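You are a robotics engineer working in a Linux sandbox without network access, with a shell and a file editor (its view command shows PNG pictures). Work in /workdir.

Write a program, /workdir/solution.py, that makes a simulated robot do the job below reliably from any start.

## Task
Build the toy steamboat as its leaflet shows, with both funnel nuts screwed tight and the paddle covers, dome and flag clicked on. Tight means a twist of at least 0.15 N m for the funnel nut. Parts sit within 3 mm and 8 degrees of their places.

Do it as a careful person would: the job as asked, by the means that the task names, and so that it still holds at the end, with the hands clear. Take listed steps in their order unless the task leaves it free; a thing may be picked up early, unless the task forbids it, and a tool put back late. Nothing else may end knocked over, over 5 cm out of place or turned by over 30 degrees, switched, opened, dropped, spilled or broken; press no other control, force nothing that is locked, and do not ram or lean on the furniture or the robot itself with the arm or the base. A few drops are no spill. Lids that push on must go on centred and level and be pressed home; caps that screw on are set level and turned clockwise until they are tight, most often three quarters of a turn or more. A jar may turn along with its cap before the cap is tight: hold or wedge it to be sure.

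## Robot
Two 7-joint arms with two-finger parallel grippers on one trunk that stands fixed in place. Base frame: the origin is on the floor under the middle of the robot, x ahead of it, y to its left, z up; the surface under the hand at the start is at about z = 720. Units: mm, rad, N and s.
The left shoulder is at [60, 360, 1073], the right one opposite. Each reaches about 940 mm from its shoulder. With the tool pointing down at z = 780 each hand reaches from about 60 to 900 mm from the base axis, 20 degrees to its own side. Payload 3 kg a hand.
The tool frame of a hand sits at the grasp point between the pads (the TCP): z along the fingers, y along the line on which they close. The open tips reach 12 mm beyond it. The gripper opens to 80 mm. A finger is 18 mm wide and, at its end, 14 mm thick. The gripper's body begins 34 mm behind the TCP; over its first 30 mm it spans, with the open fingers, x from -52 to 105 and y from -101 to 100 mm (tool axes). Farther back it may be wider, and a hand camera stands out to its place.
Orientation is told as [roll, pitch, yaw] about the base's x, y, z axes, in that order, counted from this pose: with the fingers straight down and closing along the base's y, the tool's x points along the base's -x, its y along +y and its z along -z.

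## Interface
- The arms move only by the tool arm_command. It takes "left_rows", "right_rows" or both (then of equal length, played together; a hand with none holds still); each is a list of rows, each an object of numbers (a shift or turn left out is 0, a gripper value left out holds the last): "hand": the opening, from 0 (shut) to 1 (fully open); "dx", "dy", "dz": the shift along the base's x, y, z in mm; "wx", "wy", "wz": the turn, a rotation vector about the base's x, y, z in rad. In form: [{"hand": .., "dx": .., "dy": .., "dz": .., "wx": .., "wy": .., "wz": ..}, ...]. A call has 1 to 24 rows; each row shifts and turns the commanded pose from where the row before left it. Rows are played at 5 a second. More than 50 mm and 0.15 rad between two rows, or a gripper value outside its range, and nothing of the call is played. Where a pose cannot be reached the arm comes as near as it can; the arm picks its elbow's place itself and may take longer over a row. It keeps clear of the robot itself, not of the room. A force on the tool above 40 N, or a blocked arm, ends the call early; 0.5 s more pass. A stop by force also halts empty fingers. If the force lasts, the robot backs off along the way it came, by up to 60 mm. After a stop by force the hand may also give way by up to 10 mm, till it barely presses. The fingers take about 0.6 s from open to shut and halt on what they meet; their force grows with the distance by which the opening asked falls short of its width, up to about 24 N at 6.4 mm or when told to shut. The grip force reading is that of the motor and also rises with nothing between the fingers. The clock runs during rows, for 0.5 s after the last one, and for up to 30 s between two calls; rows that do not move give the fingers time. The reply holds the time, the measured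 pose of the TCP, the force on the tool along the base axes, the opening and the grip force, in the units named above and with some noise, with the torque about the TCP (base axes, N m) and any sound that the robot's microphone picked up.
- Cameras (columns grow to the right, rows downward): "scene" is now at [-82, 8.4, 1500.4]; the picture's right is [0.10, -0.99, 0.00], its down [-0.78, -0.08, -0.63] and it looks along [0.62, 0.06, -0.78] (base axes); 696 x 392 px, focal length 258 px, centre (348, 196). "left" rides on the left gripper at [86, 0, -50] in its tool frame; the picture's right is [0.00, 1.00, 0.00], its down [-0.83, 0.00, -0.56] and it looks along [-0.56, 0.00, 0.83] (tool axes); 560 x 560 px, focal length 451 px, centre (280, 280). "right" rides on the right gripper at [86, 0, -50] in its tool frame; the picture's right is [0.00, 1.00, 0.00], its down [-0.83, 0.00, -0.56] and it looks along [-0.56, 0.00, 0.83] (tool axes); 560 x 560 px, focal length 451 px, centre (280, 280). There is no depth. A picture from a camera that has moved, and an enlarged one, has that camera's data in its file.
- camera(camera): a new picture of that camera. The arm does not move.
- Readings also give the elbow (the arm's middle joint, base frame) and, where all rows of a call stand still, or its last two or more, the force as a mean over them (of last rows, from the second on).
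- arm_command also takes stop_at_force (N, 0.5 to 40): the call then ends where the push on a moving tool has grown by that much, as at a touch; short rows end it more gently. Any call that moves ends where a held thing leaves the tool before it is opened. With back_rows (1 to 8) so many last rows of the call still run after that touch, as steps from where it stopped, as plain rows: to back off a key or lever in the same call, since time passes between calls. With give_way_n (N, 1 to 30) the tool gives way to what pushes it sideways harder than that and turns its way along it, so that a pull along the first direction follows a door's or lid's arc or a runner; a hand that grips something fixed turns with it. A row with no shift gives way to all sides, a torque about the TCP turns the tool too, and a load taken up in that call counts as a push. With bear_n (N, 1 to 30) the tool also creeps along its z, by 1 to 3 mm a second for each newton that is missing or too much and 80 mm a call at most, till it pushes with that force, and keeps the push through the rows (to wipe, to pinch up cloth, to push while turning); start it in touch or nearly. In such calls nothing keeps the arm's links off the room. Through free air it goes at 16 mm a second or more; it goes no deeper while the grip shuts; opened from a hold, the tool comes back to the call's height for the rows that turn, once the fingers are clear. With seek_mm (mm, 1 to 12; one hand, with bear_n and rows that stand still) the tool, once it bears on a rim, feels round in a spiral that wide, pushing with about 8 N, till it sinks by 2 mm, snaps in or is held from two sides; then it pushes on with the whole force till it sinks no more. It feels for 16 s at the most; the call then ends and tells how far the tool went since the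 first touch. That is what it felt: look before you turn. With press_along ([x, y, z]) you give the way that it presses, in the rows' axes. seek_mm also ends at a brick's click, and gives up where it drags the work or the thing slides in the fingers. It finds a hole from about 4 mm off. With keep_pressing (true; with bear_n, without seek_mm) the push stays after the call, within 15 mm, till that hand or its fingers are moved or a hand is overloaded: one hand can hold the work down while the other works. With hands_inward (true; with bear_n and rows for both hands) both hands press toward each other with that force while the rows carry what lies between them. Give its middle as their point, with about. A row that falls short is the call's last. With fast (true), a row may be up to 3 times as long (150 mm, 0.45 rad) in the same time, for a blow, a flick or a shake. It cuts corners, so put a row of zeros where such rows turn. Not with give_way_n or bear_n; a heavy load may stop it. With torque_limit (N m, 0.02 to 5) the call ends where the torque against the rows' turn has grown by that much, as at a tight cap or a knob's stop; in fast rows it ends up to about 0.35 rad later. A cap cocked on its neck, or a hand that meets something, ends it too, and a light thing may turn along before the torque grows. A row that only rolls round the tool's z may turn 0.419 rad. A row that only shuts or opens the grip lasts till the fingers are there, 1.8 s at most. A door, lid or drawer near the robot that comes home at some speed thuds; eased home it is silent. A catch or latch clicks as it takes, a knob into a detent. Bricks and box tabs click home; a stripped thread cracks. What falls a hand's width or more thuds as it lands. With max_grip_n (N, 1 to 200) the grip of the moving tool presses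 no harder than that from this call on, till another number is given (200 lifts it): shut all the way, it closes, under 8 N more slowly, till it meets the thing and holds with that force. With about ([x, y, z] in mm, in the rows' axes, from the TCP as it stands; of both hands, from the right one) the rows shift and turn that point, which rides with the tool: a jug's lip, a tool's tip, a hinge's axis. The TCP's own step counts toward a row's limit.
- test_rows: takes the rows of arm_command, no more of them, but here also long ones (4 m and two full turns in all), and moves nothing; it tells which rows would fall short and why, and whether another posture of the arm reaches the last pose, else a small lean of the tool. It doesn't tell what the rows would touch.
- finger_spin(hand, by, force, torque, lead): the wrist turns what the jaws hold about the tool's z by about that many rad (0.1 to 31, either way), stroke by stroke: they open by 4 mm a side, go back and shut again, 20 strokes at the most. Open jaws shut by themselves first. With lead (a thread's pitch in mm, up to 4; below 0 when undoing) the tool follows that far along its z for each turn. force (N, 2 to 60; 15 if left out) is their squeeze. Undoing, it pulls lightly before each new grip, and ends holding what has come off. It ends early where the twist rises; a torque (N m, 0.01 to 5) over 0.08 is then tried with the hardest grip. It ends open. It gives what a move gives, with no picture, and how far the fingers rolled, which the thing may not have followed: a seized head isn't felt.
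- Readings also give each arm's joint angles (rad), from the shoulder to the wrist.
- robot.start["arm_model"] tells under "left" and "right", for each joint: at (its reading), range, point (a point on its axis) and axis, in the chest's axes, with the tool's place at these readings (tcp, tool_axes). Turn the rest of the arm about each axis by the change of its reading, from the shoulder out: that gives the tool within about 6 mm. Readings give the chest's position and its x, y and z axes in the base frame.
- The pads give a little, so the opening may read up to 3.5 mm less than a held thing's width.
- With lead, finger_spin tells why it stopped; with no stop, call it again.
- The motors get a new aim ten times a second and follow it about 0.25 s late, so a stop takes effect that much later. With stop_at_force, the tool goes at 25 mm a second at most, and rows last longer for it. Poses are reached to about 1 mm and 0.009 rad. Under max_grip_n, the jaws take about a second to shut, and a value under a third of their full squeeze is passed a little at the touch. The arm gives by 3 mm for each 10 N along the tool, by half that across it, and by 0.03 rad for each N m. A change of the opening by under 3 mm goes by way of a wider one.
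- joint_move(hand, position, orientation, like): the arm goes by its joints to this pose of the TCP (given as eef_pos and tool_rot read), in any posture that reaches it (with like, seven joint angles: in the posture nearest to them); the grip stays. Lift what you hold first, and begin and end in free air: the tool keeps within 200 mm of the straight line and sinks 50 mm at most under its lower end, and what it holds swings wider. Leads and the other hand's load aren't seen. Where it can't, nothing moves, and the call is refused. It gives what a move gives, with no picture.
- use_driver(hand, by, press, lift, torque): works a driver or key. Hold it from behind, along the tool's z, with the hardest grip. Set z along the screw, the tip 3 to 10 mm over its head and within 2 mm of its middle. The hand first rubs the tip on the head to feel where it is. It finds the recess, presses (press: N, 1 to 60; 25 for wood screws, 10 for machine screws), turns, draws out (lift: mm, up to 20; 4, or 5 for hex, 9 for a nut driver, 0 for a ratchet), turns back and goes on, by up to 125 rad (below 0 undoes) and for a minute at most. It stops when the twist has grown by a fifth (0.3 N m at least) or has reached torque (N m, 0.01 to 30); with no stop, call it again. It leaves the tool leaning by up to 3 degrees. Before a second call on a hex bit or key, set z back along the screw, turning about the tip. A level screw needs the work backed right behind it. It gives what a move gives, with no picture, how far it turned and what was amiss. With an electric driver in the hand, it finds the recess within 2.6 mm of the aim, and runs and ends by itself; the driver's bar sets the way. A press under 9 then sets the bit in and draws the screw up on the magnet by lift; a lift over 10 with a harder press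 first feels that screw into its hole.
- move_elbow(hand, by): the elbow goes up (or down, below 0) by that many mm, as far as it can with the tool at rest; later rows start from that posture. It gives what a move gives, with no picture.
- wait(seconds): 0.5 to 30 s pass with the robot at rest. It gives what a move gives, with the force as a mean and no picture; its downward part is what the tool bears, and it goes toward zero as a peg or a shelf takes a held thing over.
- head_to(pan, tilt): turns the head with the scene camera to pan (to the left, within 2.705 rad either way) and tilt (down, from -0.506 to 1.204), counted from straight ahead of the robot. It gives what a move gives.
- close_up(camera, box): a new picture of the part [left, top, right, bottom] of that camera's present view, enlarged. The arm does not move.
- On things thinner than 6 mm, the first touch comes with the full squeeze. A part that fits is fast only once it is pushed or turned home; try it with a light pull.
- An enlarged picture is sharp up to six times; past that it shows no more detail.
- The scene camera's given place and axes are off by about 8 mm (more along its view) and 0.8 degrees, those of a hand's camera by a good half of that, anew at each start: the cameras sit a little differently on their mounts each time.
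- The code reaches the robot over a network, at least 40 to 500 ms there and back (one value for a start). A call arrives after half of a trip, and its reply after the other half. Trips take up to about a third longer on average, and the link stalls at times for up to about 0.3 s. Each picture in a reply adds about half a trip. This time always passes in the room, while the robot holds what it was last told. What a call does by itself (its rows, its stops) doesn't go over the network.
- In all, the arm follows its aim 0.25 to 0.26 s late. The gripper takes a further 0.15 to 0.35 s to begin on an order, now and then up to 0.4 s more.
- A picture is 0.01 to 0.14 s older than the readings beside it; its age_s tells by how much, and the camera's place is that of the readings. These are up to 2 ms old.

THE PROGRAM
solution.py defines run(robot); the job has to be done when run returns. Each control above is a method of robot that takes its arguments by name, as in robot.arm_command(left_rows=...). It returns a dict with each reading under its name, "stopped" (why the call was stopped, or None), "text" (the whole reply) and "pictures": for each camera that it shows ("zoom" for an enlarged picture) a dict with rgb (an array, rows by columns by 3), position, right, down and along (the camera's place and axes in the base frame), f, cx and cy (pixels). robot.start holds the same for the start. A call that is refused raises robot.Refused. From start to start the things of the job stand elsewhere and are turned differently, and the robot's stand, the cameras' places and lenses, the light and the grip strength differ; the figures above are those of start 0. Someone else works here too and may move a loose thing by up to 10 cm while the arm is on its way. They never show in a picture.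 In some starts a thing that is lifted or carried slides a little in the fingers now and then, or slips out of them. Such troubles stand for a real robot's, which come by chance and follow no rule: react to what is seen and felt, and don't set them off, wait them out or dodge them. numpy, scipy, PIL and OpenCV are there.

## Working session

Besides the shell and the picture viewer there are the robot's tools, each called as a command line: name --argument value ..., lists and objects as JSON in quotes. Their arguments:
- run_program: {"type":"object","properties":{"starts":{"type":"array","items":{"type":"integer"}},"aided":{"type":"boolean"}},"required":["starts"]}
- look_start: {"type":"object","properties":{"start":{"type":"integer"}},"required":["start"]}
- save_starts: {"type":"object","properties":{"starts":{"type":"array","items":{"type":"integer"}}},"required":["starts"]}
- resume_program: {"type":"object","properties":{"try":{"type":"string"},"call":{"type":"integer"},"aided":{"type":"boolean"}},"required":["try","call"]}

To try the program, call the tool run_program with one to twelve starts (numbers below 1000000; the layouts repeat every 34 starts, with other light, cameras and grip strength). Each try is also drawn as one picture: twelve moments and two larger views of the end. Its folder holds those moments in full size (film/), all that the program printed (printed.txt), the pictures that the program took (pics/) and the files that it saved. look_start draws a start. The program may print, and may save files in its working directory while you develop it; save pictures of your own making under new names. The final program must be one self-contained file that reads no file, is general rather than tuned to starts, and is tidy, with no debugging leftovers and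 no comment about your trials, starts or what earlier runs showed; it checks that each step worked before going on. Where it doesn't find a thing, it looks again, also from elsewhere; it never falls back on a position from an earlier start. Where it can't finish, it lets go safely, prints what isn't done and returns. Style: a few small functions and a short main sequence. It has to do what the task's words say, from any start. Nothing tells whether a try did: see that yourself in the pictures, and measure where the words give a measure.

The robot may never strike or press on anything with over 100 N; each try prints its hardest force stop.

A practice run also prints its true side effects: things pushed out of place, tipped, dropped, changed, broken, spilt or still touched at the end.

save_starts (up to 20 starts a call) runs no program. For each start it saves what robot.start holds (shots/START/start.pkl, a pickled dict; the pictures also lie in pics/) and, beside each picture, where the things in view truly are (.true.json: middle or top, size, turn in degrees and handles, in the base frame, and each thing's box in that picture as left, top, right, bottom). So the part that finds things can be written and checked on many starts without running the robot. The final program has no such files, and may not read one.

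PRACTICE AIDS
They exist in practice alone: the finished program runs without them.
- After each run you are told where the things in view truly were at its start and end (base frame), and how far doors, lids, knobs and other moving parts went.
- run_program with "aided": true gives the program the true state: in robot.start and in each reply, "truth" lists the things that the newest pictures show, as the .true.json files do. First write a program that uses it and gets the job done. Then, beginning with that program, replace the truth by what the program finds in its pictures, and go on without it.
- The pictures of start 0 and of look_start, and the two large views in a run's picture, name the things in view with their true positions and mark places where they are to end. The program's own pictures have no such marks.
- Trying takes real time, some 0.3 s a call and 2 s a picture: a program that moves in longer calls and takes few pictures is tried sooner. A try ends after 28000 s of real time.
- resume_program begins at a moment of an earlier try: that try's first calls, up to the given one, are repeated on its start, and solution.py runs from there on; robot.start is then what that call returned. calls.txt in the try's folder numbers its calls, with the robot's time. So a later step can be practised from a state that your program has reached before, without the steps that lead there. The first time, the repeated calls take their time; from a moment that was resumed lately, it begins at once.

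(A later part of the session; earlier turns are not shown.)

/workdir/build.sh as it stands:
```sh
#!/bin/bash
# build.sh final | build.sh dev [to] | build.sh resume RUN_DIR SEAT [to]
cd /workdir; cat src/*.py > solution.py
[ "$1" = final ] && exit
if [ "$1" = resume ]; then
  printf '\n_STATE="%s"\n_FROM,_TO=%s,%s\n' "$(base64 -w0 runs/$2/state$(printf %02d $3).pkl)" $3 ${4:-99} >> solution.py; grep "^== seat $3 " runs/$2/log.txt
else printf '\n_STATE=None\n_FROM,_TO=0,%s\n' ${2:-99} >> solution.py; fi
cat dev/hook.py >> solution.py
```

```bash
cd /workdir && cat src/f_job.py dev/hook.py
```

```text
# ---------------------------------------------------------------- the table

@dataclass(eq=False)
class Part:
    kind: Kind
    T: np.ndarray
    seat: Seat = None  # once it is seen to sit there

    @property
    def middle(self):
        return apply(self.T, self.kind.shape.middle)


class Table:
    """What is known of the things on the table, and the looks that tell it."""

    def __init__(self, robot):
        frame = shift(600, 0, 764) @ turn("z", -90)
        self.robot, self.head = robot, Camera(robot, "scene", frame)
        self.arms = [Arm(robot, side, frame) for side in ("right", "left")]
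        self.parts, self.leaflet = [], None
        self.fixed = FIXTURES.cloud[FIXTURES.cloud[:, 2] > floor_under(FIXTURES.cloud * [1.01, 1.01, 1]) + 0.5]
        self.busy = None  # the arm that is over the table
        self.held = self.grasp = self.width = None  # its part, its pose in the part's frame, the width it pinches
        self.searches = cycle([self.survey, self.sweep])

    def things(self, but=None):
        return [(LEAFLET.shape, self.leaflet)] + [(p.kind.shape, p.T) for p in self.parts if p is not but]

    def cloud(self, but=None):
        return np.concatenate([self.fixed] + [apply(T, shape.cloud[::9 if shape is LEAFLET.shape else 1])
                                              for shape, T in self.things(but)])

    def use(self, arm):
        """Makes room for an arm, or with None for the head's view."""
        if self.busy not in (None, arm):
            self.travel(self.busy, self.busy.parking)
        self.busy = arm

    def travel(self, arm, goal, opening=None):
        self.use(arm)
        load = apply(inv(self.grasp), self.held.kind.shape.cloud[::3]) if self.held else np.zeros((0, 3))
        arm.move(*route(arm, goal, max(arm.opening, opening or 0), self.cloud(self.held), load), opening=opening)

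    def look(self, arm, part=None):
        view = arm.camera.look()
        view.blockers = arm.fingers(self.width if self.held else 0)
        return self.block([view], part)[0]

    def block(self, views, but=None):
        """Tells the views which known things may hide others."""
        for view in views:
            view.blockers = [b for b in view.blockers if b[0] is FINGER] + [(FIXTURES, np.eye(4))] + self.things(but)
        return views

    def look_from(self, arm, poses, part=None, opening=None):
        return [self.travel(arm, T, opening) or self.look(arm, part) for T in poses]

    def beside(self, arm, part, hover, opening):
        """A pose from which the hand's camera sees a part from another side than from `hover`."""
        poses = [shift(z=z) @ about(part.middle, turn("z", a)) @ hover for z in (10, 40, 80) for a in (60, -60)]
        cloud = self.cloud()
        return min(poses, key=lambda T: min(arm.strain(T), 50) + T[2, 3] / 60 - min(gap(T, opening, cloud), 14))

    def find_hull(self):
        for arm in self.arms:
            arm.move(arm.parking)
        self.robot.head_to(pan=0, tilt=0.8)
        head, wide = self.head, self.head.look()
        head.tint = np.full(3, 150 / np.median(wide.rgb.max(2)))
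        for x, y in ((0, 0), (-300, 0), (300, 0), (0, -150), (0, 200)):
            view = head.close_up(wide, list(product((x - 400, x + 400), (y - 220, y + 230), [-15])))
            spots = [view.ground(pixel, 0) for _, _, pixel in sorted(seeds(view, HULL), key=lambda seed: -seed[0])[:3]]
            found = [recognise(view, HULL, [pose(p) @ turn("z", a) @ shift(-40) for a in range(0, 360, 12)]) for p in spots]
            best, T = max(found, key=lambda f: f[0], default=(0, None))
            if best > 0.35:
                break
        else:
            raise Trouble("the hull is not in sight")
        head.frame = head.frame @ T
        head.calibrate([view], FIXTURES, (6, 4, 3, 2, 1.2, 1))
        head.balance([view])
        for arm in self.arms:
            arm.camera.frame = head.frame
        view = head.close_up(wide, list(product((-400, 450), (60, 330), (TABLE, 120))))
        stands = [shift(x, 150, TABLE) @ turn("z", a) for a in range(-28, 29, 4) for x in (-40, 80)]
        self.leaflet = recognise(view, LEAFLET, stands, (2, 2, 0.01, 0.01, 0.01, 1))[1]
        self.leaflet[1, 3] = max(self.leaflet[1, 3], 122)  # It stands clear of the board.

    def calibrate(self, arm):
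        """Shows the hull to a hand's camera from several sides."""
        camera, views, offsets = arm.camera, [], []
        for x, distance, yaw, tilt in ((40, 340, 5, 35), (20, 290, 80, 50), (40, 320, 165, 20), (20, 230, 90, 10)):
            self.travel(arm, viewpoint((x, 0, 0), distance, 90 - arm.sign * yaw, tilt), opening=80)
            views.append(camera.look())
            views[-1].blockers = arm.fingers() + self.things()
            offsets.append((arm.reading @ CAMERA_IN_HAND - views[-1].told)[:3, 3])
        camera.offset = np.mean(offsets, 0)
        camera.frame = camera.frame @ fit(views[:1], HULL.shape, np.eye(4), (20, 14, 10, 7, 5), (25, 25, 10, 0.01, 0.01, 0.03))[1]
        arm.sight = camera.calibrate(views, HULL.shape, (8, 6, 4, 3, 1.5, 0.8, 0.5, 0.4))
        camera.balance(views)

    def collect(self, views):
        """Finds the loose parts anew in these views."""
        self.parts = [part for part in self.parts if part.seat]
        for kind in SEARCH_ORDER:
            if missing := self.missing(kind):
                self.parts += [Part(kind, T) for _, T in search(self.block(views), kind, missing)]

    def missing(self, kind):
        return sum(seat.kind is kind for seat in SEATS) - sum(part.kind is kind for part in self.parts)

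    def survey(self):
        """Looks the table over with the head's camera."""
        self.use(None)
        wide = self.head.look()
        self.collect([self.head.close_up(wide, list(product((x, x + 380), (y, y + 290), (TABLE, -10))))
                      for x in (-470, -160, 150) for y in (-310, -70)])

    def sweep(self):
        """Looks the table over with the hands' cameras."""
        views = []
        for x, y in product((350, 130, -90, -310), (-180, 70)):
            arm = self.arms[x < 0]
            self.use(arm)
            poses = [viewpoint((x, y, BOARD), 340, yaw, tilt) for yaw in range(0, 360, 30) for tilt in (15, 25)]
            T = next((T for T in sorted(poses, key=arm.strain)[:4] if arm.reaches(T)), None)
            views += self.look_from(arm, [] if T is None else [T], opening=80)
        self.collect(views)

    def find(self, kind):
        """A loose part of this kind; if one is missing, the table is looked over first."""
        for _ in range(3):
            if self.missing(kind):
                next(self.searches)()
            if loose := [part for part in self.parts if part.kind is kind and not part.seat]:
                self.parts.append(self.parts.pop(self.parts.index(loose[0])))  # Its twin has the next turn.
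                return loose[0]
        raise Trouble(f"the {kind.name} is not in sight")

    def refit(self, views, part):
        """Brings a loose part's pose up to date from near views; raises if the part is not there."""
        found = locate(views, part.kind, part.T)
        if found is None:
            self.parts.remove(part)
            raise Trouble(f"the {part.kind.name} is no longer where it was")
        sunk = -clearance(apply(found, part.kind.shape.corners))
        part.T = shift(z=sunk if 0 < sunk < 4 else 0) @ found

    def inspect(self, views, part, seat, end, slack=1):
        """Sees whether a part sits at `end` in its seat; raises, with its pose brought up to date, if not."""
        shape = part.kind.shape
        support, T = fit(views, shape, end, (1.5, 0.8, 0.5), (1, 1, 1, 0.02, 0.02, 0.05))
        better, U = max((pin_down(views, shape, start) for start in (T, part.T)), key=lambda f: f[0])
        part.T, part.seat = (U, None) if better > max(support + 0.04, 0.35) else (T, None)
        if max(support, better) < 0.22:
            self.refit(views, part)
        if astray(part.kind, part.T, end) > slack:
            raise Trouble(f"the {part.kind.name} does not sit right")
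        part.T, part.seat = end, seat


# ---------------------------------------------------------------- the job

@dataclass
class Plan:
    """An arm takes a part that lies at `start` and sets it down in a seat or aside; take and put are its poses."""
    arm: Arm
    width: float
    start: np.ndarray
    take: np.ndarray
    put: np.ndarray
    seat: Seat


class Job(Table):
    """The steps that are done on the table."""

    def __init__(self, robot):
        super().__init__(robot)
        self.fastened = set()  # the seats where a part has clicked on or come tight

    def open_seats(self):
        return [seat for seat in SEATS if all(part.seat is not seat for part in self.parts)]

    def plan(self, part, seat):
        """The easiest way to take a part to its seat or, with no seat, to stand it on a free spot; or None."""
        kind, best, cheapest, cloud = part.kind, None, np.inf, self.cloud(part)
        here, there = near(cloud, part.T), near(cloud, seat.T) if seat else free_spots(part, cloud)
        flips = [part.T, part.T @ about(kind.shape.middle, turn("x", 180))][:1 + kind.flips]
        starts = [T for flip in flips for T in twins(kind, flip)]
        for (cost, grasp, width), arm in product(grasps(kind), self.arms):
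            cost += 0.3 * (arm is not self.busy) + 12 * max(0, 0.55 - arm.sight)
            if cost > cheapest or seat and seat.fastening == "screw" and grasp[2, 2] < 0.999:
                continue
            take, start, rise = best_hold(arm, grasp, width, starts, here, 4, cheapest - cost)
            if start is None:
                continue
            hand, limit = shift(z=rise) @ start @ grasp, cheapest - cost - take
            grasp = inv(start) @ hand
            if seat:
                put, end, rise = best_hold(arm, grasp, width, twins(kind, seat.T), there, seat.slide, limit)
            else:
                (put, end), rise = best_rest(arm, kind, grasp, width, there, cloud, limit), 0
            if end is not None:
                cheapest, best = cost + take + put, Plan(arm, width, start, hand, shift(z=rise) @ end @ grasp, seat)
        return best

    def approach(self, part, seat):
        """Brings a hand over a part and sees it from there; returns the plan, or None if it is in its seat."""
        seen = []
        for _ in range(12):
            plan = seat and self.plan(part, seat) or self.plan(part, None)
            if not plan and seen:
                raise Trouble(f"there is no way to grasp the {part.kind.name}")
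            arm = plan.arm if plan else self.arms[int(part.middle[0] < 20)]
            hover = plan.take @ shift(z=50) if plan else pose(part.middle + 110 * UP) @ turn("z", 90 - 20 * arm.sign)
            opening = jaws(plan.take, plan.width, self.cloud(part)) if plan else 80
            self.use(arm)
            if arm in seen and (apart(arm.T, hover) < 18 or seen.count(arm) > 1):
                self.travel(arm, hover, opening)
                return plan
            poses = [self.beside(arm, part, hover, opening), hover]
            if arm.reaches(*poses, *([plan.take, shift(z=60) @ plan.take, shift(z=100) @ plan.put, plan.put] if plan else [])):
                self.refit(self.look_from(arm, poses, part, opening), part)
                seen.append(arm)
                if seat in self.fastened and min(astray(part.kind, part.T, T) for T in twins(part.kind, seat.T)) < 1:
                    part.seat = seat
                    return None
        raise Trouble(f"no hand gets over the {part.kind.name}")

    def take(self, part, plan):
        arm, hand, opening = plan.arm, plan.take, plan.arm.opening
        if (arm.centre(hand @ shift(z=30)) or arm.centre(hand)) and apart(arm.T, hand) > 3:
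            arm.refused.append(hand)
            raise Trouble(f"the hand met something on its way to the {part.kind.name}")
        # The jaws will centre the part and square it.
        self.grasp = inv(plan.start) @ hand @ nudge(step_of(inv(hand) @ arm.T) * [1, 0, 1, 0, 1, 0])
        arm.grip(0)
        if not -5 < arm.opening - plan.width < 2.5 or arm.feel(shift(z=35) @ arm.T, 12, mm=5) and arm.opening > 3:
            arm.grip(opening)
            raise Trouble(f"the {part.kind.name} could not be picked up")
        self.held, self.width = part, plan.width
        self.check_jaws()

    def check_jaws(self):
        if self.busy.opening < max(self.width - 9, 0.6 * self.width):
            part, self.held = self.held, None
            self.parts.remove(part)
            raise Trouble(f"the {part.kind.name} slipped out of the fingers")

    def check_grasp(self):
        """Sees how the held part now sits between the fingers."""
        self.check_jaws()
        self.grasp = grasp_seen(self.look(self.busy, self.held), self.held.kind, self.busy.T, self.grasp)

    def hover(self, seat):
        """Carries the held part to just over its seat; returns its pose in the seat and how high to let it go."""
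        arm, cloud = self.busy, near(self.cloud(self.held), seat.T)
        for count in range(5):
            _, end, rise = best_hold(arm, self.grasp, self.width, twins(seat.kind, seat.T), cloud, seat.slide)
            if end is None or seat.fastening == "screw" and (self.grasp[2, 2] < 0.996 or norm(self.grasp[:2, 3]) > 2.5):
                raise Trouble(f"the {seat.kind.name} sits askew in the fingers")
            over = shift(z=max(seat.lead, rise) + 16) @ end @ self.grasp
            if count and apart(arm.T, over) < 7:
                return end, rise
            self.travel(arm, over)
            self.check_grasp()
        raise Trouble(f"the {seat.kind.name} keeps shifting in the fingers")

    def lower(self, seat, end, rise):
        """Feels the held part on to its mate and down; returns whether it went in."""
        arm, home = self.busy, end @ self.grasp
        enough = home[2, 3] + {"screw": 12.2, "click": 3.2, "": rise + 2.3}[seat.fastening]
        arm.centre(shift(z=max(seat.lead + 3, rise)) @ home)
        for may_seek in (True, False):
            while (before := arm.T[2, 3]) > enough or before > home[2, 3] + rise + 1 and not seat.fastening:
                arm.feel(shift(z=rise or -3) @ home, 5, mm=2.5)
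                self.check_jaws()
                if arm.T[2, 3] > before - 1:
                    break
            if arm.T[2, 3] < enough:
                return True
            if may_seek:
                arm.seek()
                home[:2, 3] = arm.T[:2, 3]
        return False

    def click(self, seat):
        """Presses the held part home; returns whether it is fast."""
        arm = self.busy
        for force in (12, 22):
            arm.feel(shift(z=-16) @ arm.T, force, mm=1.5)
            if "snap" in arm.heard or seat in self.fastened:
                return True
        return arm.feel(shift(z=8) @ arm.T, 4, mm=1.5)

    def screw(self, seat):
        """Turns the held nut down its stud; returns whether it came tight."""
        tight = any(self.busy.screw() for _ in range(6))
        self.grasp = inv(seat.T) @ self.busy.T
        return tight

    def let_go(self):
        """Opens the jaws and draws the hand back gently."""
        arm, part, self.held = self.busy, self.held, None
        part.T = arm.T @ inv(self.grasp)
        arm.grip(jaws(arm.T, self.width, self.cloud(part)))
        arm.feel(arm.T @ shift(z=20), 6, mm=3)
        arm.move(arm.T @ shift(z=30))

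    def mount(self, seat):
        """Puts the held part in its seat, fastens it and sees that it sits right."""
        arm, part = self.busy, self.held
        for _ in range(3):
            arm.heard = ""
            end, rise = self.hover(seat)
            if self.lower(seat, end, rise) and (seat.fastening != "click" or self.click(seat)):
                break
            arm.feel(shift(z=end[2, 3] + seat.lead + 10 - (arm.T @ inv(self.grasp))[2, 3]) @ arm.T, 12)
        else:
            raise Trouble(f"the {part.kind.name} does not go home")
        if seat.fastening != "screw" or self.screw(seat):
            self.fastened.add(seat)
        self.let_go()
        views = [self.look(arm, part)] + self.look_from(arm, [self.beside(arm, part, arm.T, arm.opening)], part)
        self.inspect(views, part, seat, end)
        if seat not in self.fastened:
            part.seat = None
            raise Trouble(f"the {part.kind.name} does not come tight")

    def set_aside(self):
        """Stands the held part on a free spot."""
        arm, part, cloud = self.busy, self.held, self.cloud(self.held)
        _, end = best_rest(arm, part.kind, self.grasp, self.width, free_spots(part, cloud), cloud)
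        if end is not None:
            self.travel(arm, shift(z=25) @ end @ self.grasp)
        self.put_down()

    def put_down(self):
        """Lowers the held part till it touches something, and lets it go."""
        self.check_jaws()
        self.busy.feel(shift(z=TABLE - self.busy.T[2, 3]) @ self.busy.T, 4, mm=2.5)
        self.let_go()

    def recover(self):
        """Gets the busy hand empty and clear of things after a trouble."""
        if self.busy:
            self.busy.ease()
            self.busy.feel(shift(z=max(0, min(40, 120 - self.busy.T[2, 3]))) @ self.busy.T, 10, mm=5)
        if self.held:
            self.check_jaws()
            self.set_aside()

    def place(self, seat):
        """Gets a part into a seat, trying again after troubles; returns whether it sits there."""
        self.searches = cycle([self.survey, self.sweep])
        for attempt in range(12):
            try:
                if attempt:
                    self.recover()
                part = self.find(seat.kind)
                if plan := self.approach(part, seat):
                    self.take(part, plan)
                    self.mount(seat) if plan.seat else self.set_aside()
                if part.seat:
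                    return True
            except (Trouble, self.robot.Refused) as trouble:
                print(trouble)
        return False

    def review(self):
        """Looks once more at the parts that nothing holds down; returns whether they all still sit."""
        arm = max(self.arms, key=lambda arm: arm.sight)
        views = self.look_from(arm, [viewpoint((50, 0, 30), 290, yaw, 30) for yaw in (55, 125)], opening=80)
        for part in [part for part in self.parts if part.kind in (DUCK, DOME, FLAG, BUOYS[-1])]:
            try:
                self.inspect(self.block(views, part), part, part.seat, part.T, slack=2)
            except Trouble as trouble:
                print(trouble)
        return not self.open_seats()

    def finish(self):
        """Leaves the hands empty and clear, and tells what is not done."""
        for step in (self.recover if self.held else list, lambda: self.held and self.put_down(), lambda: self.use(None)):
            try:
                step()
            except (Trouble, self.robot.Refused) as trouble:
                print(trouble)
        left = [seat.kind.name for seat in self.open_seats()]
        print("Not done: " + ", ".join(left) if left else "The steamboat is built.")


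def run(robot):
    job = Job(robot)
    try:
        job.find_hull()
        job.survey()
        for arm in job.arms:
            job.calibrate(arm)
        for _ in range(2):
            if not all(job.place(seat) for seat in job.open_seats()) or job.review():
                break
    except (Trouble, robot.Refused) as trouble:
        print(trouble)
    job.finish()


# ================================================================ DEV HOOK (not part of the final program)
import pickle as _pk, time as _tm, traceback as _tb, os as _os, sys as _sy
np.set_printoptions(suppress=True, precision=1, linewidth=200)
import builtins as _b
def print(*a, **k):
    if "file" in k: return _b.print(*a, **k)
    _b.print("PRINT", *a, file=_LOG, flush=True); _NP[0] += 1
    if _NP[0] <= 5 or str(a[0])[:4] in ('Not ', 'The '): _b.print(*[str(x)[:90] for x in a], **k)
_LOG, _IMS, _N, _NP = open("log.txt", "w"), [], [0], [0]
def _p(*a):
    print(*a, file=_LOG, flush=True)
def _f(T):
    l = np.degrees(lean_of(T)); return "[%.1f %.1f %.1f | %.1f %.1f %.0f]" % (*T[:3, 3], *l[:2], np.degrees(np.arctan2(T[1, 0] - T[0, 1], T[0, 0] + T[1, 1])))
def _draw(views, shape, T, text, size=200):
    ims = []
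    for v in views:
        im = np.ascontiguousarray(v.rgb[:, :, ::-1]); U = v.outline(shape, T, 120)[1]
        C = v.pixel(apply(T, shape.corners)); c = (C.max(0) + C.min(0)) / 2; h = min((C.max(0) - C.min(0)).max() * .7, 330); o = c - h; k = size / (2 * h)
        im = cv2.warpAffine(im, np.array([[k, 0, -k * o[0]], [0, k, -k * o[1]]]), (size, size), flags=cv2.INTER_AREA)
        for u in (U - o) * k: cv2.circle(im, tuple(np.round(u * 8).astype(int)), 5, (0, 255, 0), -1, cv2.LINE_AA, 3)
        t = "%d %s" % (len(_IMS), text)
        cv2.putText(im, t, (2, 12), 0, .42, (0, 0, 0), 3); cv2.putText(im, t, (2, 12), 0, .42, (0, 255, 255), 1); ims.append(im)
    _IMS.append(0); cv2.imwrite("o%03d.jpg" % (len(_IMS) - 1), np.hstack(ims)); return "img %d" % (len(_IMS) - 1)
_SH = {id(k.shape): k.name for k in SEARCH_ORDER + [LEAFLET]}; _SH[id(FINGER)] = "finger"; _SH[id(FIXTURES)] = "fixtures"
def _case(what, views, **k):
    vs = [dict(png=cv2.imencode(".png", v.rgb)[1], told=v.told, f=v.told_f, centre=v.centre, cam=(v.camera.frame, v.camera.mount, v.camera.lens, v.camera.tint, v.camera.offset),
               blockers=[(_SH[id(s)], T) for s, T in v.blockers]) for v in views]
    _pk.dump(dict(what=what, views=vs, **k), open("case%03d.pkl" % len(_IMS), "wb"))
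class _Spy:
    def __init__(s, robot): s.r = robot; s.start = robot.start; s.Refused = robot.Refused; s.job = None
    def __getattr__(s, name):
        def call(**kw):
            r = getattr(s.r, name)(**kw); _N[0] += 1
            if name in ("camera", "close_up", "head_to"):
                if r.get("heard"): _p("   HEARD", r["heard"])
                return r
            if name == "test_rows":
                for k in r:
                    if "fall short" in k: _p("   #%d test_rows" % _N[0], k, str(r[k])[:140])
                return r
            side = kw.get("hand") or ("left" if "left_rows" in kw else "right")
            arm = [a for a in s.job.arms if a.side == side][0]; T = inv(arm.camera.frame) @ hand_pose(r, side)
            opts = " ".join("%s=%s" % (k[:4], v) for k, v in kw.items() if not k.endswith("_rows") and k not in ("hand", "press_along"))
            extra = {k: v for k, v in r.items() if "mean force" not in k and k not in s.start and k not in ("pictures", "truth") and "joints allow" not in k and "arm_model" != k and not k.startswith("stopped")}
            held = " part " + _f(T @ inv(s.job.grasp)) if s.job.held else " " + _f(T)
            st = (r["stopped"] or "").replace("the force on the tool changed by as much as was asked; the commanded pose now lies on the row's line, as far along as the tool got", "TOUCH").replace("stopped in row", "row")
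            _p("   #%d %.0fs %s %s%s F%s o%.1f" % (_N[0], r["time_s"], side[0], name if name != "arm_command" else len(kw[side + "_rows"]), held, np.array(r[side + "_force"]) @ arm.camera.frame[:3, :3], r[side + "_opening"]),
               opts, st[:140], extra or "")
            return r
        return call
def _sup(vs, kind, T): return "sup %.2f sc %s" % (fit(vs, kind.shape, T, (.5,), [.1] * 3 + [.001] * 3)[0], " ".join("%.2f" % score(v, kind, T)[0] for v in vs))
_locate, _grasp_seen, _inspect, _collect, _calibrate = locate, grasp_seen, Table.inspect, Table.collect, Table.calibrate
def locate(views, kind, T):
    U = _locate(views, kind, T); _case("locate", views, kind=kind.name, T=T, out=U); V = T if U is None else U
    _p(" refit", kind.name, "LOST" if U is None else "", _f(V), "moved", norm(apply(T - V, kind.shape.middle)).round(1), _sup(views, kind, V), _draw(views, kind.shape, V, "see " + kind.name)); return U
def grasp_seen(view, kind, hand, grasp):
    g = _grasp_seen(view, kind, hand, grasp); T = hand @ inv(g); _case("grasp", [view], kind=kind.name, hand=hand, grasp=grasp, out=g)
    _p(" in hand", kind.name, "slip", _f(inv(g) @ grasp), _sup([view], kind, T), _draw([view], kind.shape, T, "held")); return g
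def _new_inspect(self, views, part, seat, end, *a, **k):
    _case("inspect", views, kind=part.kind.name, T=part.T, end=end)
    s, U = pin_down(views, part.kind.shape, end)
    try: _inspect(self, views, part, seat, end, *a, **k)
    finally: _p(" INSPECT", part.kind.name, "OK" if part.seat else "BAD " + _f(part.T), "off", apply(U - end, part.kind.shape.middle), "astray %.2f" % astray(part.kind, U, end), _sup(views, part.kind, U), _draw(views, part.kind.shape, U if part.seat else part.T, "set"))
def _new_collect(self, views):
    _collect(self, views)
    _p("survey:", "; ".join("%s %d %d t%d" % (p.kind.name.split()[-1] if "buoy" not in p.kind.name else p.kind.name[:6], *p.middle[:2], angle(p.T[:3, 2], UP)) for p in self.parts if not p.seat), "MISSING", [k.name for k in SEARCH_ORDER if self.missing(k)])
def _new_calibrate(self, arm):
    _calibrate(self, arm); c = arm.camera; _p("calib", arm.side, "%.2f" % arm.sight, _f(c.frame), step_of(c.mount)[:3], "%.4f" % c.lens, c.tint.round(2).tolist())
Table.inspect, Table.collect, Table.calibrate = _new_inspect, _new_collect, _new_calibrate
def _state(job):
    cam = lambda c: (c.frame, c.mount, c.lens, c.tint, c.offset)
    return dict(head=cam(job.head), arms=[(cam(a.camera), a.sight) for a in job.arms], leaflet=job.leaflet, busy=job.busy and job.busy.side,
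                parts=[(p.kind.name, p.T, p.seat and SEATS.index(p.seat)) for p in job.parts])
def _load(job, st):
    job.head.frame, job.head.mount, job.head.lens, job.head.tint, job.head.offset = st["head"]
    for a, (c, q) in zip(job.arms, st["arms"]):
        a.camera.frame, a.camera.mount, a.camera.lens, a.camera.tint, a.camera.offset = c; a.sight = q
        if a.side == st["busy"]: job.busy = a
    job.leaflet = st["leaflet"]
    job.parts = [Part([k for k in SEARCH_ORDER if k.name == n][0], T, None if s is None or s is False else SEATS[s]) for n, T, s in st["parts"]]
_init, _place, _run = Job.__init__, Job.place, run
def _new_init(self, robot):
    _init(self, robot); robot.job = self
def _new_place(self, seat):
    k = SEATS.index(seat)
    if k < _FROM or k >= _TO: return True
    _p("== seat", k, seat.kind.name, "after call", _N[0], "cpu %.0f" % _tm.process_time()); _pk.dump(_state(self), open("state%02d.pkl" % k, "wb"))
    ok = _place(self, seat)
    if not ok: _p("FAILED seat", k); _b.print("FAILED", k); _FAILED.append(k)
    return ok or len(_FAILED) < 3
_FAILED, _review = [], Job.review
Job.review = lambda self: True if _FAILED or _FROM or _TO < 19 else _review(self)
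Job.__init__, Job.place = _new_init, _new_place
def run(robot):
    global _FROM, _TO
    _FROM, _TO = globals().get("_SPANS", {}).get(robot.start["right_eef_pos"][0], (_FROM, _TO))
    if _STATE:
        import base64
        Table.find_hull = lambda self: _load(self, _pk.loads(base64.b64decode(_STATE)))
        Table.calibrate = lambda self, arm: None
        real = Table.survey
        def once(self): Table.survey = real
        Table.survey = once
    try:
        _run(_Spy(robot))
    except Exception:
        _p(_tb.format_exc()); _b.print(_tb.format_exc()[-150:])
    _p("end cpu %.0f" % _tm.process_time())
```

```bash
cd /workdir && ./build.sh dev
```

```text
(no output)
```

run_program --starts '[0,3,4,6,14,19]'

```text
start 0: the program ran to its end; ended at 1307 s after 791 calls; force stops 0; side effects: none; picture: runs/017_start0/film.png
truly, at the start (base frame, mm): ballast weight middle [431.0, -114.0, 740.0], turned -81.0 degrees; steamboat cabin middle [495.0, 65.0, 743.0], turned -88.0 degrees; cabin roof middle [411.0, 60.0, 741.0], turned -90.0 degrees; steamboat funnel middle [361.0, 150.0, 737.0], turned 162.0 degrees; paddle wheel middle [500.0, 306.0, 759.0], turned -90.0 degrees; steamboat funnel middle [394.0, 456.0, 737.0], turned 0.0 degrees; paddle wheel middle [420.0, 306.0, 759.0], turned -90.0 degrees; steamboat wheelhouse middle [359.0, 284.0, 748.0], turned -77.0 degrees; steamboat mast middle [680.0, -190.0, 768.0], turned -90.0 degrees; orange lifebuoy middle [420.0, -26.0, 734.0], turned 83.0 degrees; white lifebuoy middle [445.0, -342.0, 725.0], turned -175.0 degrees; purple lifebuoy middle [566.0, -305.0, 725.0], turned 128.0 degrees; duck captain middle [790.0, -192.0, 741.0], turned 107.0 degrees; funnel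 nut middle [479.0, 186.0, 736.0], turned -76.0 degrees; paddle cover middle [554.0, 333.0, 741.0], turned -86.0 degrees; funnel nut middle [374.0, -126.0, 733.0], turned -131.0 degrees
truly, at the end (base frame, mm): steamboat cabin middle [627.0, 95.0, 779.0], turned -90.0 degrees; cabin roof middle [627.0, 95.0, 797.0], turned -90.0 degrees; steamboat funnel middle [627.0, 66.0, 818.0], turned 160.0 degrees; steamboat funnel middle [627.0, 124.0, 818.0], turned 0.0 degrees; steamboat wheelhouse middle [628.0, 12.0, 789.0], turned -79.0 degrees; steamboat mast middle [627.0, -78.0, 804.0], turned -90.0 degrees; orange lifebuoy middle [629.0, 177.0, 770.0], turned 172.0 degrees; purple lifebuoy middle [629.0, 177.0, 792.0], turned 128.0 degrees; duck captain middle [866.0, -210.0, 741.0], turned 94.0 degrees; funnel nut middle [628.0, 124.0, 841.0], turned -91.0 degrees; paddle cover middle [694.0, 95.0, 777.0], turned -90.0 degrees; funnel nut middle [628.0, 66.0, 841.0], turned -61.0 degrees; paddle cover middle [562.0, 95.0, 777.0], turned -90.0 degrees; wheelhouse dome middle [628.0, 12.0, 816.0], turned -90.0 degrees; steamboat flag middle [627.0, -66.0, 843.0], turned -86.0 degrees
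the paddle wheel sits askew in the fingers
the left arm did not arrive: stopped in row 9 (left hand): the held thing left the tool; t
the paddle cover slipped out of the fingers
there is no way to grasp the duck
no hand gets over the duck
FAILED 12
Not done: duck

start 3: the program ran to its end; ended at 1505 s after 550 calls; force stops 0; side effects: none; picture: runs/017_start3/film.png
truly, at the start (base frame, mm): ballast weight middle [474.0, -339.0, 731.0], turned 48.0 degrees; steamboat cabin middle [495.0, 65.0, 743.0], turned -88.0 degrees; cabin roof middle [411.0, 60.0, 741.0], turned -90.0 degrees; steamboat funnel middle [515.0, 201.0, 746.0], turned 39.0 degrees; paddle wheel middle [500.0, 306.0, 759.0], turned -90.0 degrees; steamboat funnel middle [472.0, 145.0, 746.0], turned -102.0 degrees; paddle wheel middle [420.0, 306.0, 759.0], turned -90.0 degrees; steamboat wheelhouse middle [549.0, 262.0, 753.0], turned 105.0 degrees; steamboat mast middle [680.0, -190.0, 768.0], turned -90.0 degrees; orange lifebuoy middle [510.0, -18.0, 734.0], turned 11.0 degrees; white lifebuoy middle [596.0, -316.0, 725.0], turned -81.0 degrees; purple lifebuoy middle [692.0, -145.0, 734.0], turned -25.0 degrees; duck captain middle [408.0, -214.0, 750.0], turned -174.0 degrees; funnel nut middle [390.0, -128.0, 736.0], turned -48.0 degrees; paddle cover middle [665.0, 264.0, 741.0], turned -40.0 degrees; funnel nut middle [483.0, -260.0, 727.0], turned -59.0 degrees
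truly, at the end (base frame, mm): steamboat cabin middle [628.0, 95.0, 779.0], turned -91.0 degrees; cabin roof middle [628.0, 95.0, 797.0], turned -90.0 degrees; steamboat funnel middle [628.0, 124.0, 818.0], turned 41.0 degrees; steamboat funnel middle [628.0, 66.0, 818.0], turned -104.0 degrees; steamboat wheelhouse middle [627.0, 12.0, 789.0], turned 75.0 degrees; steamboat mast middle [626.0, -79.0, 804.0], turned -91.0 degrees; orange lifebuoy middle [629.0, 176.0, 770.0], turned -167.0 degrees; white lifebuoy middle [629.0, 178.0, 781.0], turned -36.0 degrees; purple lifebuoy middle [630.0, 176.0, 792.0], turned 131.0 degrees; duck captain middle [627.0, -38.0, 786.0], turned -91.0 degrees; funnel nut middle [628.0, 66.0, 841.0], turned 131.0 degrees; paddle cover middle [562.0, 96.0, 777.0], turned -90.0 degrees; funnel nut middle [628.0, 124.0, 841.0], turned -79.0 degrees; paddle cover middle [694.0, 94.0, 777.0], turned 90.0 degrees; wheelhouse dome middle [627.0, 12.0, 816.0], turned 108.0 degrees; steamboat flag middle [626.0, -67.0, 843.0], turned -89.0 degrees
the right arm did not arrive: stopped in row 9 (right hand): the held thing left the tool;
the flag slipped out of the fingers
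The steamboat is built.

start 4: the program ran to its end; ended at 1350 s after 574 calls; force stops 0; side effects: none; picture: runs/017_start4/film.png
truly, at the start (base frame, mm): ballast weight middle [402.0, -351.0, 731.0], turned -52.0 degrees; steamboat cabin middle [495.0, 15.0, 743.0], turned -88.0 degrees; cabin roof middle [411.0, 10.0, 741.0], turned -90.0 degrees; steamboat funnel middle [527.0, 359.0, 737.0], turned -80.0 degrees; paddle wheel middle [500.0, 256.0, 759.0], turned -90.0 degrees; steamboat funnel middle [563.0, 248.0, 746.0], turned -179.0 degrees; paddle wheel middle [420.0, 256.0, 759.0], turned -90.0 degrees; steamboat wheelhouse middle [490.0, 145.0, 753.0], turned -90.0 degrees; steamboat mast middle [680.0, -240.0, 768.0], turned -90.0 degrees; orange lifebuoy middle [462.0, -316.0, 725.0], turned -175.0 degrees; white lifebuoy middle [431.0, 120.0, 734.0], turned -72.0 degrees; purple lifebuoy middle [545.0, -368.0, 725.0], turned 93.0 degrees; duck captain middle [513.0, -98.0, 750.0], turned -151.0 degrees; funnel nut middle [484.0, -157.0, 736.0], turned -154.0 degrees; paddle cover middle [411.0, 399.0, 732.0], turned -138.0 degrees; funnel nut middle [455.0, -88.0, 736.0], turned -167.0 degrees
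truly, at the end (base frame, mm): steamboat cabin middle [629.0, 44.0, 779.0], turned -90.0 degrees; cabin roof middle [629.0, 44.0, 797.0], turned -90.0 degrees; steamboat funnel middle [629.0, 15.0, 818.0], turned -79.0 degrees; steamboat funnel middle [629.0, 73.0, 818.0], turned 180.0 degrees; steamboat wheelhouse middle [628.0, -38.0, 789.0], turned -71.0 degrees; steamboat mast middle [628.0, -128.0, 804.0], turned -90.0 degrees; purple lifebuoy middle [628.0, 127.0, 792.0], turned 92.0 degrees; duck captain middle [628.0, -88.0, 786.0], turned -90.0 degrees; funnel nut middle [629.0, 73.0, 841.0], turned -173.0 degrees; paddle cover middle [695.0, 44.0, 777.0], turned 90.0 degrees; funnel nut middle [629.0, 15.0, 841.0], turned 168.0 degrees; paddle cover middle [563.0, 45.0, 777.0], turned 90.0 degrees; wheelhouse dome middle [628.0, -38.0, 816.0], turned 10.0 degrees; steamboat flag middle [627.0, -116.0, 843.0], turned -88.0 degrees
the paddle wheel sits askew in the fingers
the paddle wheel sits askew in the fingers
the paddle wheel sits askew in the fingers
the dome could not be picked up
The steamboat is built.

start 6: the program ran to its end; ended at 2726 s after 1279 calls; force stops 0; side effects: none; picture: runs/017_start6/film.png
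truly, at the start (base frame, mm): ballast weight middle [354.0, -176.0, 734.0], turned 87.0 degrees; steamboat cabin middle [495.0, 65.0, 743.0], turned -88.0 degrees; cabin roof middle [411.0, 60.0, 741.0], turned -90.0 degrees; steamboat funnel middle [434.0, 398.0, 737.0], turned 119.0 degrees; paddle wheel middle [500.0, 306.0, 759.0], turned -90.0 degrees; steamboat funnel middle [500.0, 397.0, 737.0], turned -13.0 degrees; paddle wheel middle [420.0, 306.0, 759.0], turned -90.0 degrees; steamboat wheelhouse middle [385.0, 240.0, 753.0], turned -173.0 degrees; steamboat mast middle [680.0, -190.0, 768.0], turned -90.0 degrees; orange lifebuoy middle [462.0, -314.0, 725.0], turned -180.0 degrees; white lifebuoy middle [490.0, -115.0, 734.0], turned -90.0 degrees; purple lifebuoy middle [402.0, -306.0, 725.0], turned 63.0 degrees; duck captain middle [791.0, -224.0, 741.0], turned 105.0 degrees; funnel nut middle [508.0, 205.0, 736.0], turned -157.0 degrees; paddle cover middle [574.0, 360.0, 739.0], turned 98.0 degrees; funnel nut middle [639.0, -202.0, 736.0], turned -124.0 degrees
truly, at the end (base frame, mm): steamboat cabin middle [628.0, 94.0, 779.0], turned -90.0 degrees; cabin roof middle [628.0, 94.0, 797.0], turned -90.0 degrees; steamboat funnel middle [627.0, 65.0, 818.0], turned 118.0 degrees; paddle wheel middle [561.0, 94.0, 759.0], turned -90.0 degrees; steamboat funnel middle [628.0, 123.0, 818.0], turned -13.0 degrees; steamboat wheelhouse middle [627.0, 11.0, 789.0], turned -113.0 degrees; steamboat mast middle [627.0, -79.0, 804.0], turned -82.0 degrees; orange lifebuoy middle [627.0, 176.0, 770.0], turned -89.0 degrees; white lifebuoy middle [627.0, 177.0, 781.0], turned -86.0 degrees; purple lifebuoy middle [628.0, 177.0, 792.0], turned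 63.0 degrees; duck captain middle [628.0, -38.0, 786.0], turned -90.0 degrees; funnel nut middle [628.0, 123.0, 841.0], turned -174.0 degrees; paddle cover middle [574.0, 361.0, 739.0], turned 98.0 degrees; funnel nut middle [627.0, 65.0, 841.0], turned -21.0 degrees; paddle cover middle [693.0, 94.0, 777.0], turned -89.0 degrees; wheelhouse dome middle [627.0, 11.0, 816.0], turned 30.0 degrees
the paddle wheel does not sit right
the paddle wheel sits askew in the fingers
the paddle wheel does not sit right
the paddle wheel does not sit right
the paddle cover is no longer where it was
FAILED 4
Not done: paddle cover

start 14: the program ran to its end; ended at 1334 s after 1123 calls; force stops 0; side effects: none; picture: runs/017_start14/film.png
truly, at the start (base frame, mm): ballast weight middle [368.0, 118.0, 735.0], turned 3.0 degrees; steamboat cabin middle [398.0, -304.0, 743.0], turned -178.0 degrees; cabin roof middle [411.0, -40.0, 741.0], turned -90.0 degrees; steamboat funnel middle [363.0, -173.0, 731.0], turned 89.0 degrees; paddle wheel middle [500.0, 206.0, 759.0], turned -90.0 degrees; steamboat funnel middle [429.0, 290.0, 737.0], turned 98.0 degrees; paddle wheel middle [420.0, 206.0, 759.0], turned -90.0 degrees; steamboat wheelhouse middle [480.0, 125.0, 753.0], turned -59.0 degrees; steamboat mast middle [680.0, -290.0, 768.0], turned -90.0 degrees; orange lifebuoy middle [729.0, -315.0, 731.0], turned 23.0 degrees; white lifebuoy middle [512.0, -147.0, 734.0], turned 69.0 degrees; purple lifebuoy middle [607.0, -231.0, 734.0], turned -1.0 degrees; duck captain middle [663.0, -329.0, 750.0], turned 44.0 degrees; funnel nut middle [487.0, -429.0, 727.0], turned 10.0 degrees; paddle cover middle [588.0, 222.0, 741.0], turned -120.0 degrees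; funnel nut middle [365.0, 58.0, 727.0], turned 75.0 degrees
truly, at the end (base frame, mm): steamboat cabin middle [627.0, -5.0, 779.0], turned -90.0 degrees; cabin roof middle [628.0, -5.0, 797.0], turned -90.0 degrees; steamboat funnel middle [628.0, 24.0, 818.0], turned 138.0 degrees; steamboat funnel middle [429.0, 290.0, 737.0], turned 98.0 degrees; steamboat wheelhouse middle [447.0, 73.0, 753.0], turned -63.0 degrees; steamboat mast middle [680.0, -290.0, 768.0], turned -90.0 degrees; orange lifebuoy middle [730.0, -315.0, 731.0], turned 23.0 degrees; white lifebuoy middle [512.0, -147.0, 734.0], turned 69.0 degrees; purple lifebuoy middle [607.0, -231.0, 734.0], turned -1.0 degrees; duck captain middle [663.0, -329.0, 750.0], turned 44.0 degrees; funnel nut middle [487.0, -429.0, 727.0], turned 10.0 degrees; paddle cover middle [694.0, -4.0, 777.0], turned -89.0 degrees; funnel nut middle [365.0, 58.0, 727.0], turned 75.0 degrees; paddle cover middle [562.0, -5.0, 777.0], turned 91.0 degrees; wheelhouse dome middle [587.0, -404.0, 729.0], turned -10.0 degrees; steamboat flag middle [496.0, -13.0, 740.0], turned 67.0 degrees
the paddle wheel sits askew in the fingers
the paddle wheel sits askew in the fingers
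the hand met something on its way to the paddle wheel
the hand met something on its way to the paddle wheel
the hand met something on its way to the paddle wheel
FAILED 7
FAILED 8
FAILED 9
Not done: funnel, funnel, funnel nut, funnel nut, wheelhouse, duck, mast, dome, flag, oran

start 19: the program ran to its end; ended at 1449 s after 1281 calls; force stops 0; side effects: none; picture: runs/017_start19/film.png
truly, at the start (base frame, mm): ballast weight middle [483.0, -409.0, 731.0], turned -84.0 degrees; steamboat cabin middle [495.0, -35.0, 743.0], turned -88.0 degrees; cabin roof middle [411.0, -40.0, 741.0], turned -90.0 degrees; steamboat funnel middle [364.0, -129.0, 737.0], turned 155.0 degrees; paddle wheel middle [500.0, 206.0, 759.0], turned -90.0 degrees; steamboat funnel middle [469.0, 88.0, 746.0], turned -161.0 degrees; paddle wheel middle [420.0, 206.0, 759.0], turned -90.0 degrees; steamboat wheelhouse middle [552.0, 321.0, 739.0], turned 6.0 degrees; steamboat mast middle [680.0, -290.0, 768.0], turned -90.0 degrees; orange lifebuoy middle [574.0, -289.0, 734.0], turned -86.0 degrees; white lifebuoy middle [583.0, -406.0, 725.0], turned -98.0 degrees; purple lifebuoy middle [376.0, -306.0, 733.0], turned -70.0 degrees; duck captain middle [631.0, -368.0, 733.0], turned 164.0 degrees; funnel nut middle [506.0, -337.0, 733.0], turned 72.0 degrees; paddle cover middle [501.0, 338.0, 732.0], turned -95.0 degrees; funnel nut middle [384.0, 63.0, 736.0], turned -3.0 degrees
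truly, at the end (base frame, mm): steamboat cabin middle [629.0, -7.0, 779.0], turned -91.0 degrees; cabin roof middle [628.0, -7.0, 797.0], turned -92.0 degrees; steamboat funnel middle [629.0, 22.0, 818.0], turned 152.0 degrees; steamboat funnel middle [628.0, -35.0, 818.0], turned -164.0 degrees; paddle wheel middle [563.0, -4.0, 759.0], turned -91.0 degrees; steamboat wheelhouse middle [597.0, 215.0, 753.0], turned 56.0 degrees; steamboat mast middle [680.0, -290.0, 768.0], turned -90.0 degrees; orange lifebuoy middle [574.0, -289.0, 734.0], turned -86.0 degrees; white lifebuoy middle [583.0, -406.0, 725.0], turned -98.0 degrees; purple lifebuoy middle [375.0, -306.0, 732.0], turned -70.0 degrees; duck captain middle [631.0, -368.0, 733.0], turned 164.0 degrees; funnel nut middle [629.0, 22.0, 841.0], turned 53.0 degrees; paddle cover middle [501.0, 338.0, 732.0], turned -95.0 degrees; funnel nut middle [628.0, -35.0, 841.0], turned -22.0 degrees; paddle cover middle [694.0, -8.0, 777.0], turned -92.0 degrees; wheelhouse dome middle [420.0, -223.0, 738.0], turned 128.0 degrees
there is no way to grasp the paddle cover
there is no way to grasp the paddle cover
there is no way to grasp the paddle cover
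there is no way to grasp the paddle cover
there is no way to grasp the paddle cover
FAILED 4
FAILED 11
FAILED 12
Not done: paddle cover, wheelhouse, duck, mast, dome, flag, orange lifebuoy, white lifebuo
```

```bash
cd /workdir; grep -v "^   #" runs/017_start3/log.txt | cut -c1-220
```

```text
survey: cabin 30 -133 t0; roof 34 -218 t0; wheelhouse -166 -79 t0; cover -320 -125 t0; cover -168 37 t0; wheel -210 -209 t90; wheel -210 -129 t90; dome 236 -174 t0; funnel -105 -113 t0; funnel -50 -156 t0; duck 310 -221 
calib right 0.60 [628.3 95.3 764.5 | 0.1 0.1 -90] [-3.2  0.2 -5.6] 0.9993 [1.09, 1.09, 1.19]
calib left 0.62 [628.7 94.7 763.4 | -0.0 0.0 -90] [ 2.   1.  -4.9] 1.0000 [1.02, 1.05, 1.12]
== seat 0 ballast after call 30 cpu 52
 refit ballast  [434.9 -153.6 -43.9 | -1.0 -0.9 -76] moved 2.0 sup 0.59 sc 0.81 0.79 img 0
 in hand ballast slip [0.1 0.4 -0.8 | -0.1 -2.1 0] sup 0.55 sc 0.19 img 1
 INSPECT ballast OK off [-0.3  0.3  0.2] astray 0.19 sup 0.56 sc 0.61 0.98 img 2
== seat 1 paddle wheel after call 54 cpu 59
 refit paddle wheel  [-209.8 -208.9 -6.7 | 90.0 -0.3 1] moved 1.7 sup 0.52 sc 0.78 0.68 img 3
 in hand paddle wheel slip [3.7 0.7 -4.5 | 0.4 0.9 -0] sup 0.56 sc 0.69 img 4
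 INSPECT paddle wheel OK off [-1.6 -0.  -1. ] astray 0.73 sup 0.55 sc 0.46 0.54 img 5
== seat 2 paddle wheel after call 82 cpu 64
 refit paddle wheel  [-210.4 -129.0 -6.6 | 90.0 -0.4 -2] moved 1.3 sup 0.54 sc 0.72 0.74 img 6
 in hand paddle wheel slip [3.0 0.6 -2.4 | 0.7 0.2 -0] sup 0.54 sc 0.72 img 7
 INSPECT paddle wheel OK off [-2.  -0.2 -1.2] astray 0.94 sup 0.58 sc 0.65 0.59 img 8
== seat 3 paddle cover after call 107 cpu 68
 refit paddle cover  [-321.0 -127.0 -44.1 | 0.0 0.0 115] moved 1.7 sup 0.62 sc 0.80 0.72 img 9
 in hand paddle cover slip [0.1 0.7 -1.1 | 0.1 0.8 -0] sup 0.61 sc 0.00 img 10
 INSPECT paddle cover OK off [-1.1  0.6  0.4] astray 0.54 sup 0.54 sc 0.57 0.82 img 11
== seat 4 paddle cover after call 130 cpu 72
 refit paddle cover  [-169.6 36.1 -34.6 | 0.0 0.0 50] moved 1.5 sup 0.58 sc 0.85 0.79 img 12
 in hand paddle cover slip [0.4 0.8 -0.5 | 0.2 0.3 -0] sup 0.67 sc 0.00 img 13
 INSPECT paddle cover OK off [-1.   0.1  0.1] astray 0.40 sup 0.55 sc 0.40 0.85 img 14
== seat 5 cabin after call 153 cpu 76
 refit cabin  [30.0 -132.5 -35.4 | 0.0 0.0 2] moved 1.1 sup 0.59 sc 0.91 0.97 img 15
 in hand cabin slip [0.4 0.6 -0.7 | 0.1 0.1 0] sup 0.74 sc 0.79 img 16
 INSPECT cabin OK off [-2.  -0.4  0.2] astray 0.82 sup 0.64 sc 0.92 0.87 img 17
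== seat 6 roof after call 179 cpu 84
 refit roof  [36.3 -216.6 -28.2 | 0.0 0.0 -0] moved 2.3 sup 0.64 sc 0.86 0.93 img 18
 in hand roof slip [-1.6 1.1 -0.4 | 0.9 -0.0 0] sup 0.73 sc 0.93 img 19
 INSPECT roof OK off [-0.5 -0.5  0.6] astray 0.38 sup 0.69 sc 0.85 0.84 img 20
== seat 7 funnel after call 205 cpu 88
 refit funnel  [-105.4 -113.3 -35.9 | 0.0 0.0 -5] moved 1.1 sup 0.54 sc 0.79 0.73 img 21
 in hand funnel slip [0.3 0.8 -0.4 | 0.3 0.2 0] sup 0.69 sc 0.62 img 22
 INSPECT funnel OK off [-0.3  0.5  0.9] astray 0.43 sup 0.54 sc 0.65 0.67 img 23
== seat 8 funnel after call 228 cpu 93
 refit funnel  [-49.6 -156.1 -35.3 | 0.0 0.0 -0] moved 0.9 sup 0.57 sc 0.83 0.85 img 24
 in hand funnel slip [2.1 0.8 -0.9 | 0.2 0.1 0] sup 0.68 sc 0.76 img 25
 INSPECT funnel OK off [-0.8 -0.2  0.7] astray 0.45 sup 0.51 sc 0.66 0.59 img 26
== seat 9 funnel nut after call 254 cpu 97
 refit funnel nut  [355.3 -143.6 -45.0 | -0.0 -0.0 8] moved 3.3 sup 0.53 sc 0.49 0.51 img 27
 in hand funnel nut slip [1.8 0.7 -0.7 | 0.0 0.6 0] sup 0.64 sc 0.53 img 28
 INSPECT funnel nut OK off [-0.6 -1.3  0.7] astray 0.62 sup 0.42 sc 0.73 0.49 img 29
== seat 10 funnel nut after call 281 cpu 102
 refit funnel nut  [224.6 -236.7 -36.1 | 0.0 0.0 -4] moved 3.2 sup 0.55 sc 0.47 0.32 img 30
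 in hand funnel nut slip [1.2 0.6 -1.8 | 0.2 0.6 -0] sup 0.63 sc 0.46 img 31
 INSPECT funnel nut OK off [-0.2 -0.4  0.9] astray 0.40 sup 0.51 sc 0.82 0.86 img 32
== seat 11 wheelhouse after call 310 cpu 107
 refit wheelhouse  [-167.2 -79.7 -36.2 | 0.0 -0.0 7] moved 1.3 sup 0.44 sc 0.73 0.68 img 33
 in hand wheelhouse slip [0.4 0.7 -1.0 | 0.0 -0.2 -0] sup 0.56 sc 0.17 img 34
 INSPECT wheelhouse OK off [-0.4 -0.4 -0.1] astray 0.23 sup 0.44 sc 0.34 0.60 img 35
== seat 12 duck after call 333 cpu 113
 refit duck  [309.4 -219.5 -34.9 | 0.0 0.0 -83] moved 1.1 sup 0.56 sc 0.85 0.74 img 36
 in hand duck slip [0.0 0.0 -0.1 | 0.1 -0.1 0] sup 0.64 sc 0.76 img 37
 INSPECT duck OK off [ 0.7 -1.   0.9] astray 0.63 sup 0.46 sc 0.72 0.77 img 38
== seat 13 mast after call 360 cpu 117
 refit mast  [284.6 52.6 -35.7 | -0.0 0.0 1] moved 2.2 sup 0.49 sc 0.42 0.44 img 39
 in hand mast slip [1.7 -0.1 -2.1 | 0.2 0.8 -0] sup 0.66 sc 0.72 img 40
 INSPECT mast OK off [ 0.  -1.3  0. ] astray 0.52 sup 0.52 sc 0.56 0.46 img 41
== seat 14 dome after call 386 cpu 123
 refit dome  [237.2 -172.6 -36.2 | 2.0 0.1 10] moved 2.2 sup 0.50 sc 0.88 0.77 img 42
 in hand dome slip [-0.2 -0.2 -1.7 | 0.3 1.3 -0] sup 0.45 sc 0.65 img 43
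 INSPECT dome OK off [-0.  -0.8  0. ] astray 0.53 sup 0.51 sc 0.52 0.65 img 44
== seat 15 flag after call 412 cpu 127
 refit flag  [320.1 36.7 -35.4 | 0.0 -0.0 -122] moved 1.8 sup 0.58 sc 0.85 0.82 img 45
PRINT the right arm did not arrive: stopped in row 9 (right hand): the held thing left the tool; the commanded pose is now the measured one
PRINT the flag slipped out of the fingers
survey: orange 113 -118 t0; white  412 -32 t0; purple 241 64 t0; flag 301 43 t0 MISSING []
 refit flag  [298.2 31.6 -35.7 | -0.0 -0.0 -96] moved 2.1 sup 0.59 sc 0.87 0.90 img 46
 in hand flag slip [0.7 -0.0 -0.6 | 0.1 -1.0 1] sup 0.54 sc 0.64 img 47
 INSPECT flag OK off [ 0.  -1.7  0.3] astray 0.68 sup 0.53 sc 0.80 0.83 img 48
== seat 16 orange lifebuoy after call 457 cpu 137
 refit orange lifebuoy  [113.5 -117.1 -35.3 | 0.0 0.0 3] moved 1.7 sup 0.46 sc 0.85 0.78 img 49
 in hand orange lifebuoy slip [0.6 0.6 0.4 | 0.1 -1.0 -0] sup 0.54 sc 0.76 img 50
 INSPECT orange lifebuoy OK off [ 0.2 -0.4  1.5] astray 0.62 sup 0.44 sc 0.41 0.71 img 51
== seat 17 white lifebuoy after call 488 cpu 148
 refit white lifebuoy  [411.1 -31.4 -44.1 | 0.0 0.0 -5] moved 1.9 sup 0.45 sc 0.91 0.93 img 52
 in hand white lifebuoy slip [-0.4 -0.5 -0.1 | -0.3 -0.6 0] sup 0.49 sc 0.00 img 53
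 INSPECT white lifebuoy OK off [-0.1  0.   0.5] astray 0.21 sup 0.39 sc 0.10 0.68 img 54
== seat 18 purple lifebuoy after call 513 cpu 155
 refit purple lifebuoy  [239.7 64.1 -35.5 | 0.0 -0.0 -2] moved 1.8 sup 0.54 sc 0.90 0.85 img 55
 refit purple lifebuoy  [240.0 64.2 -35.2 | -0.0 -0.0 -2] moved 0.4 sup 0.58 sc 0.94 0.91 img 56
 in hand purple lifebuoy slip [0.1 -0.1 -1.0 | 0.8 -1.7 0] sup 0.47 sc 0.62 img 57
 INSPECT purple lifebuoy OK off [0.7 1.9 0. ] astray 0.82 sup 0.52 sc 0.68 0.63 img 58
 INSPECT duck OK off [ 0.6 -1.1  0.6] astray 0.58 sup 0.56 sc 0.71 0.78 img 59
 INSPECT dome OK off [-0.2 -2.  -0. ] astray 1.15 sup 0.51 sc 0.75 0.82 img 60
 INSPECT flag OK off [ 0.2 -2.3  0.7] astray 0.94 sup 0.52 sc 0.71 0.80 img 61
 INSPECT purple lifebuoy OK off [0.2 2.2 0.1] astray 0.87 sup 0.63 sc 0.80 0.67 img 62
PRINT The steamboat is built.
end cpu 169
```

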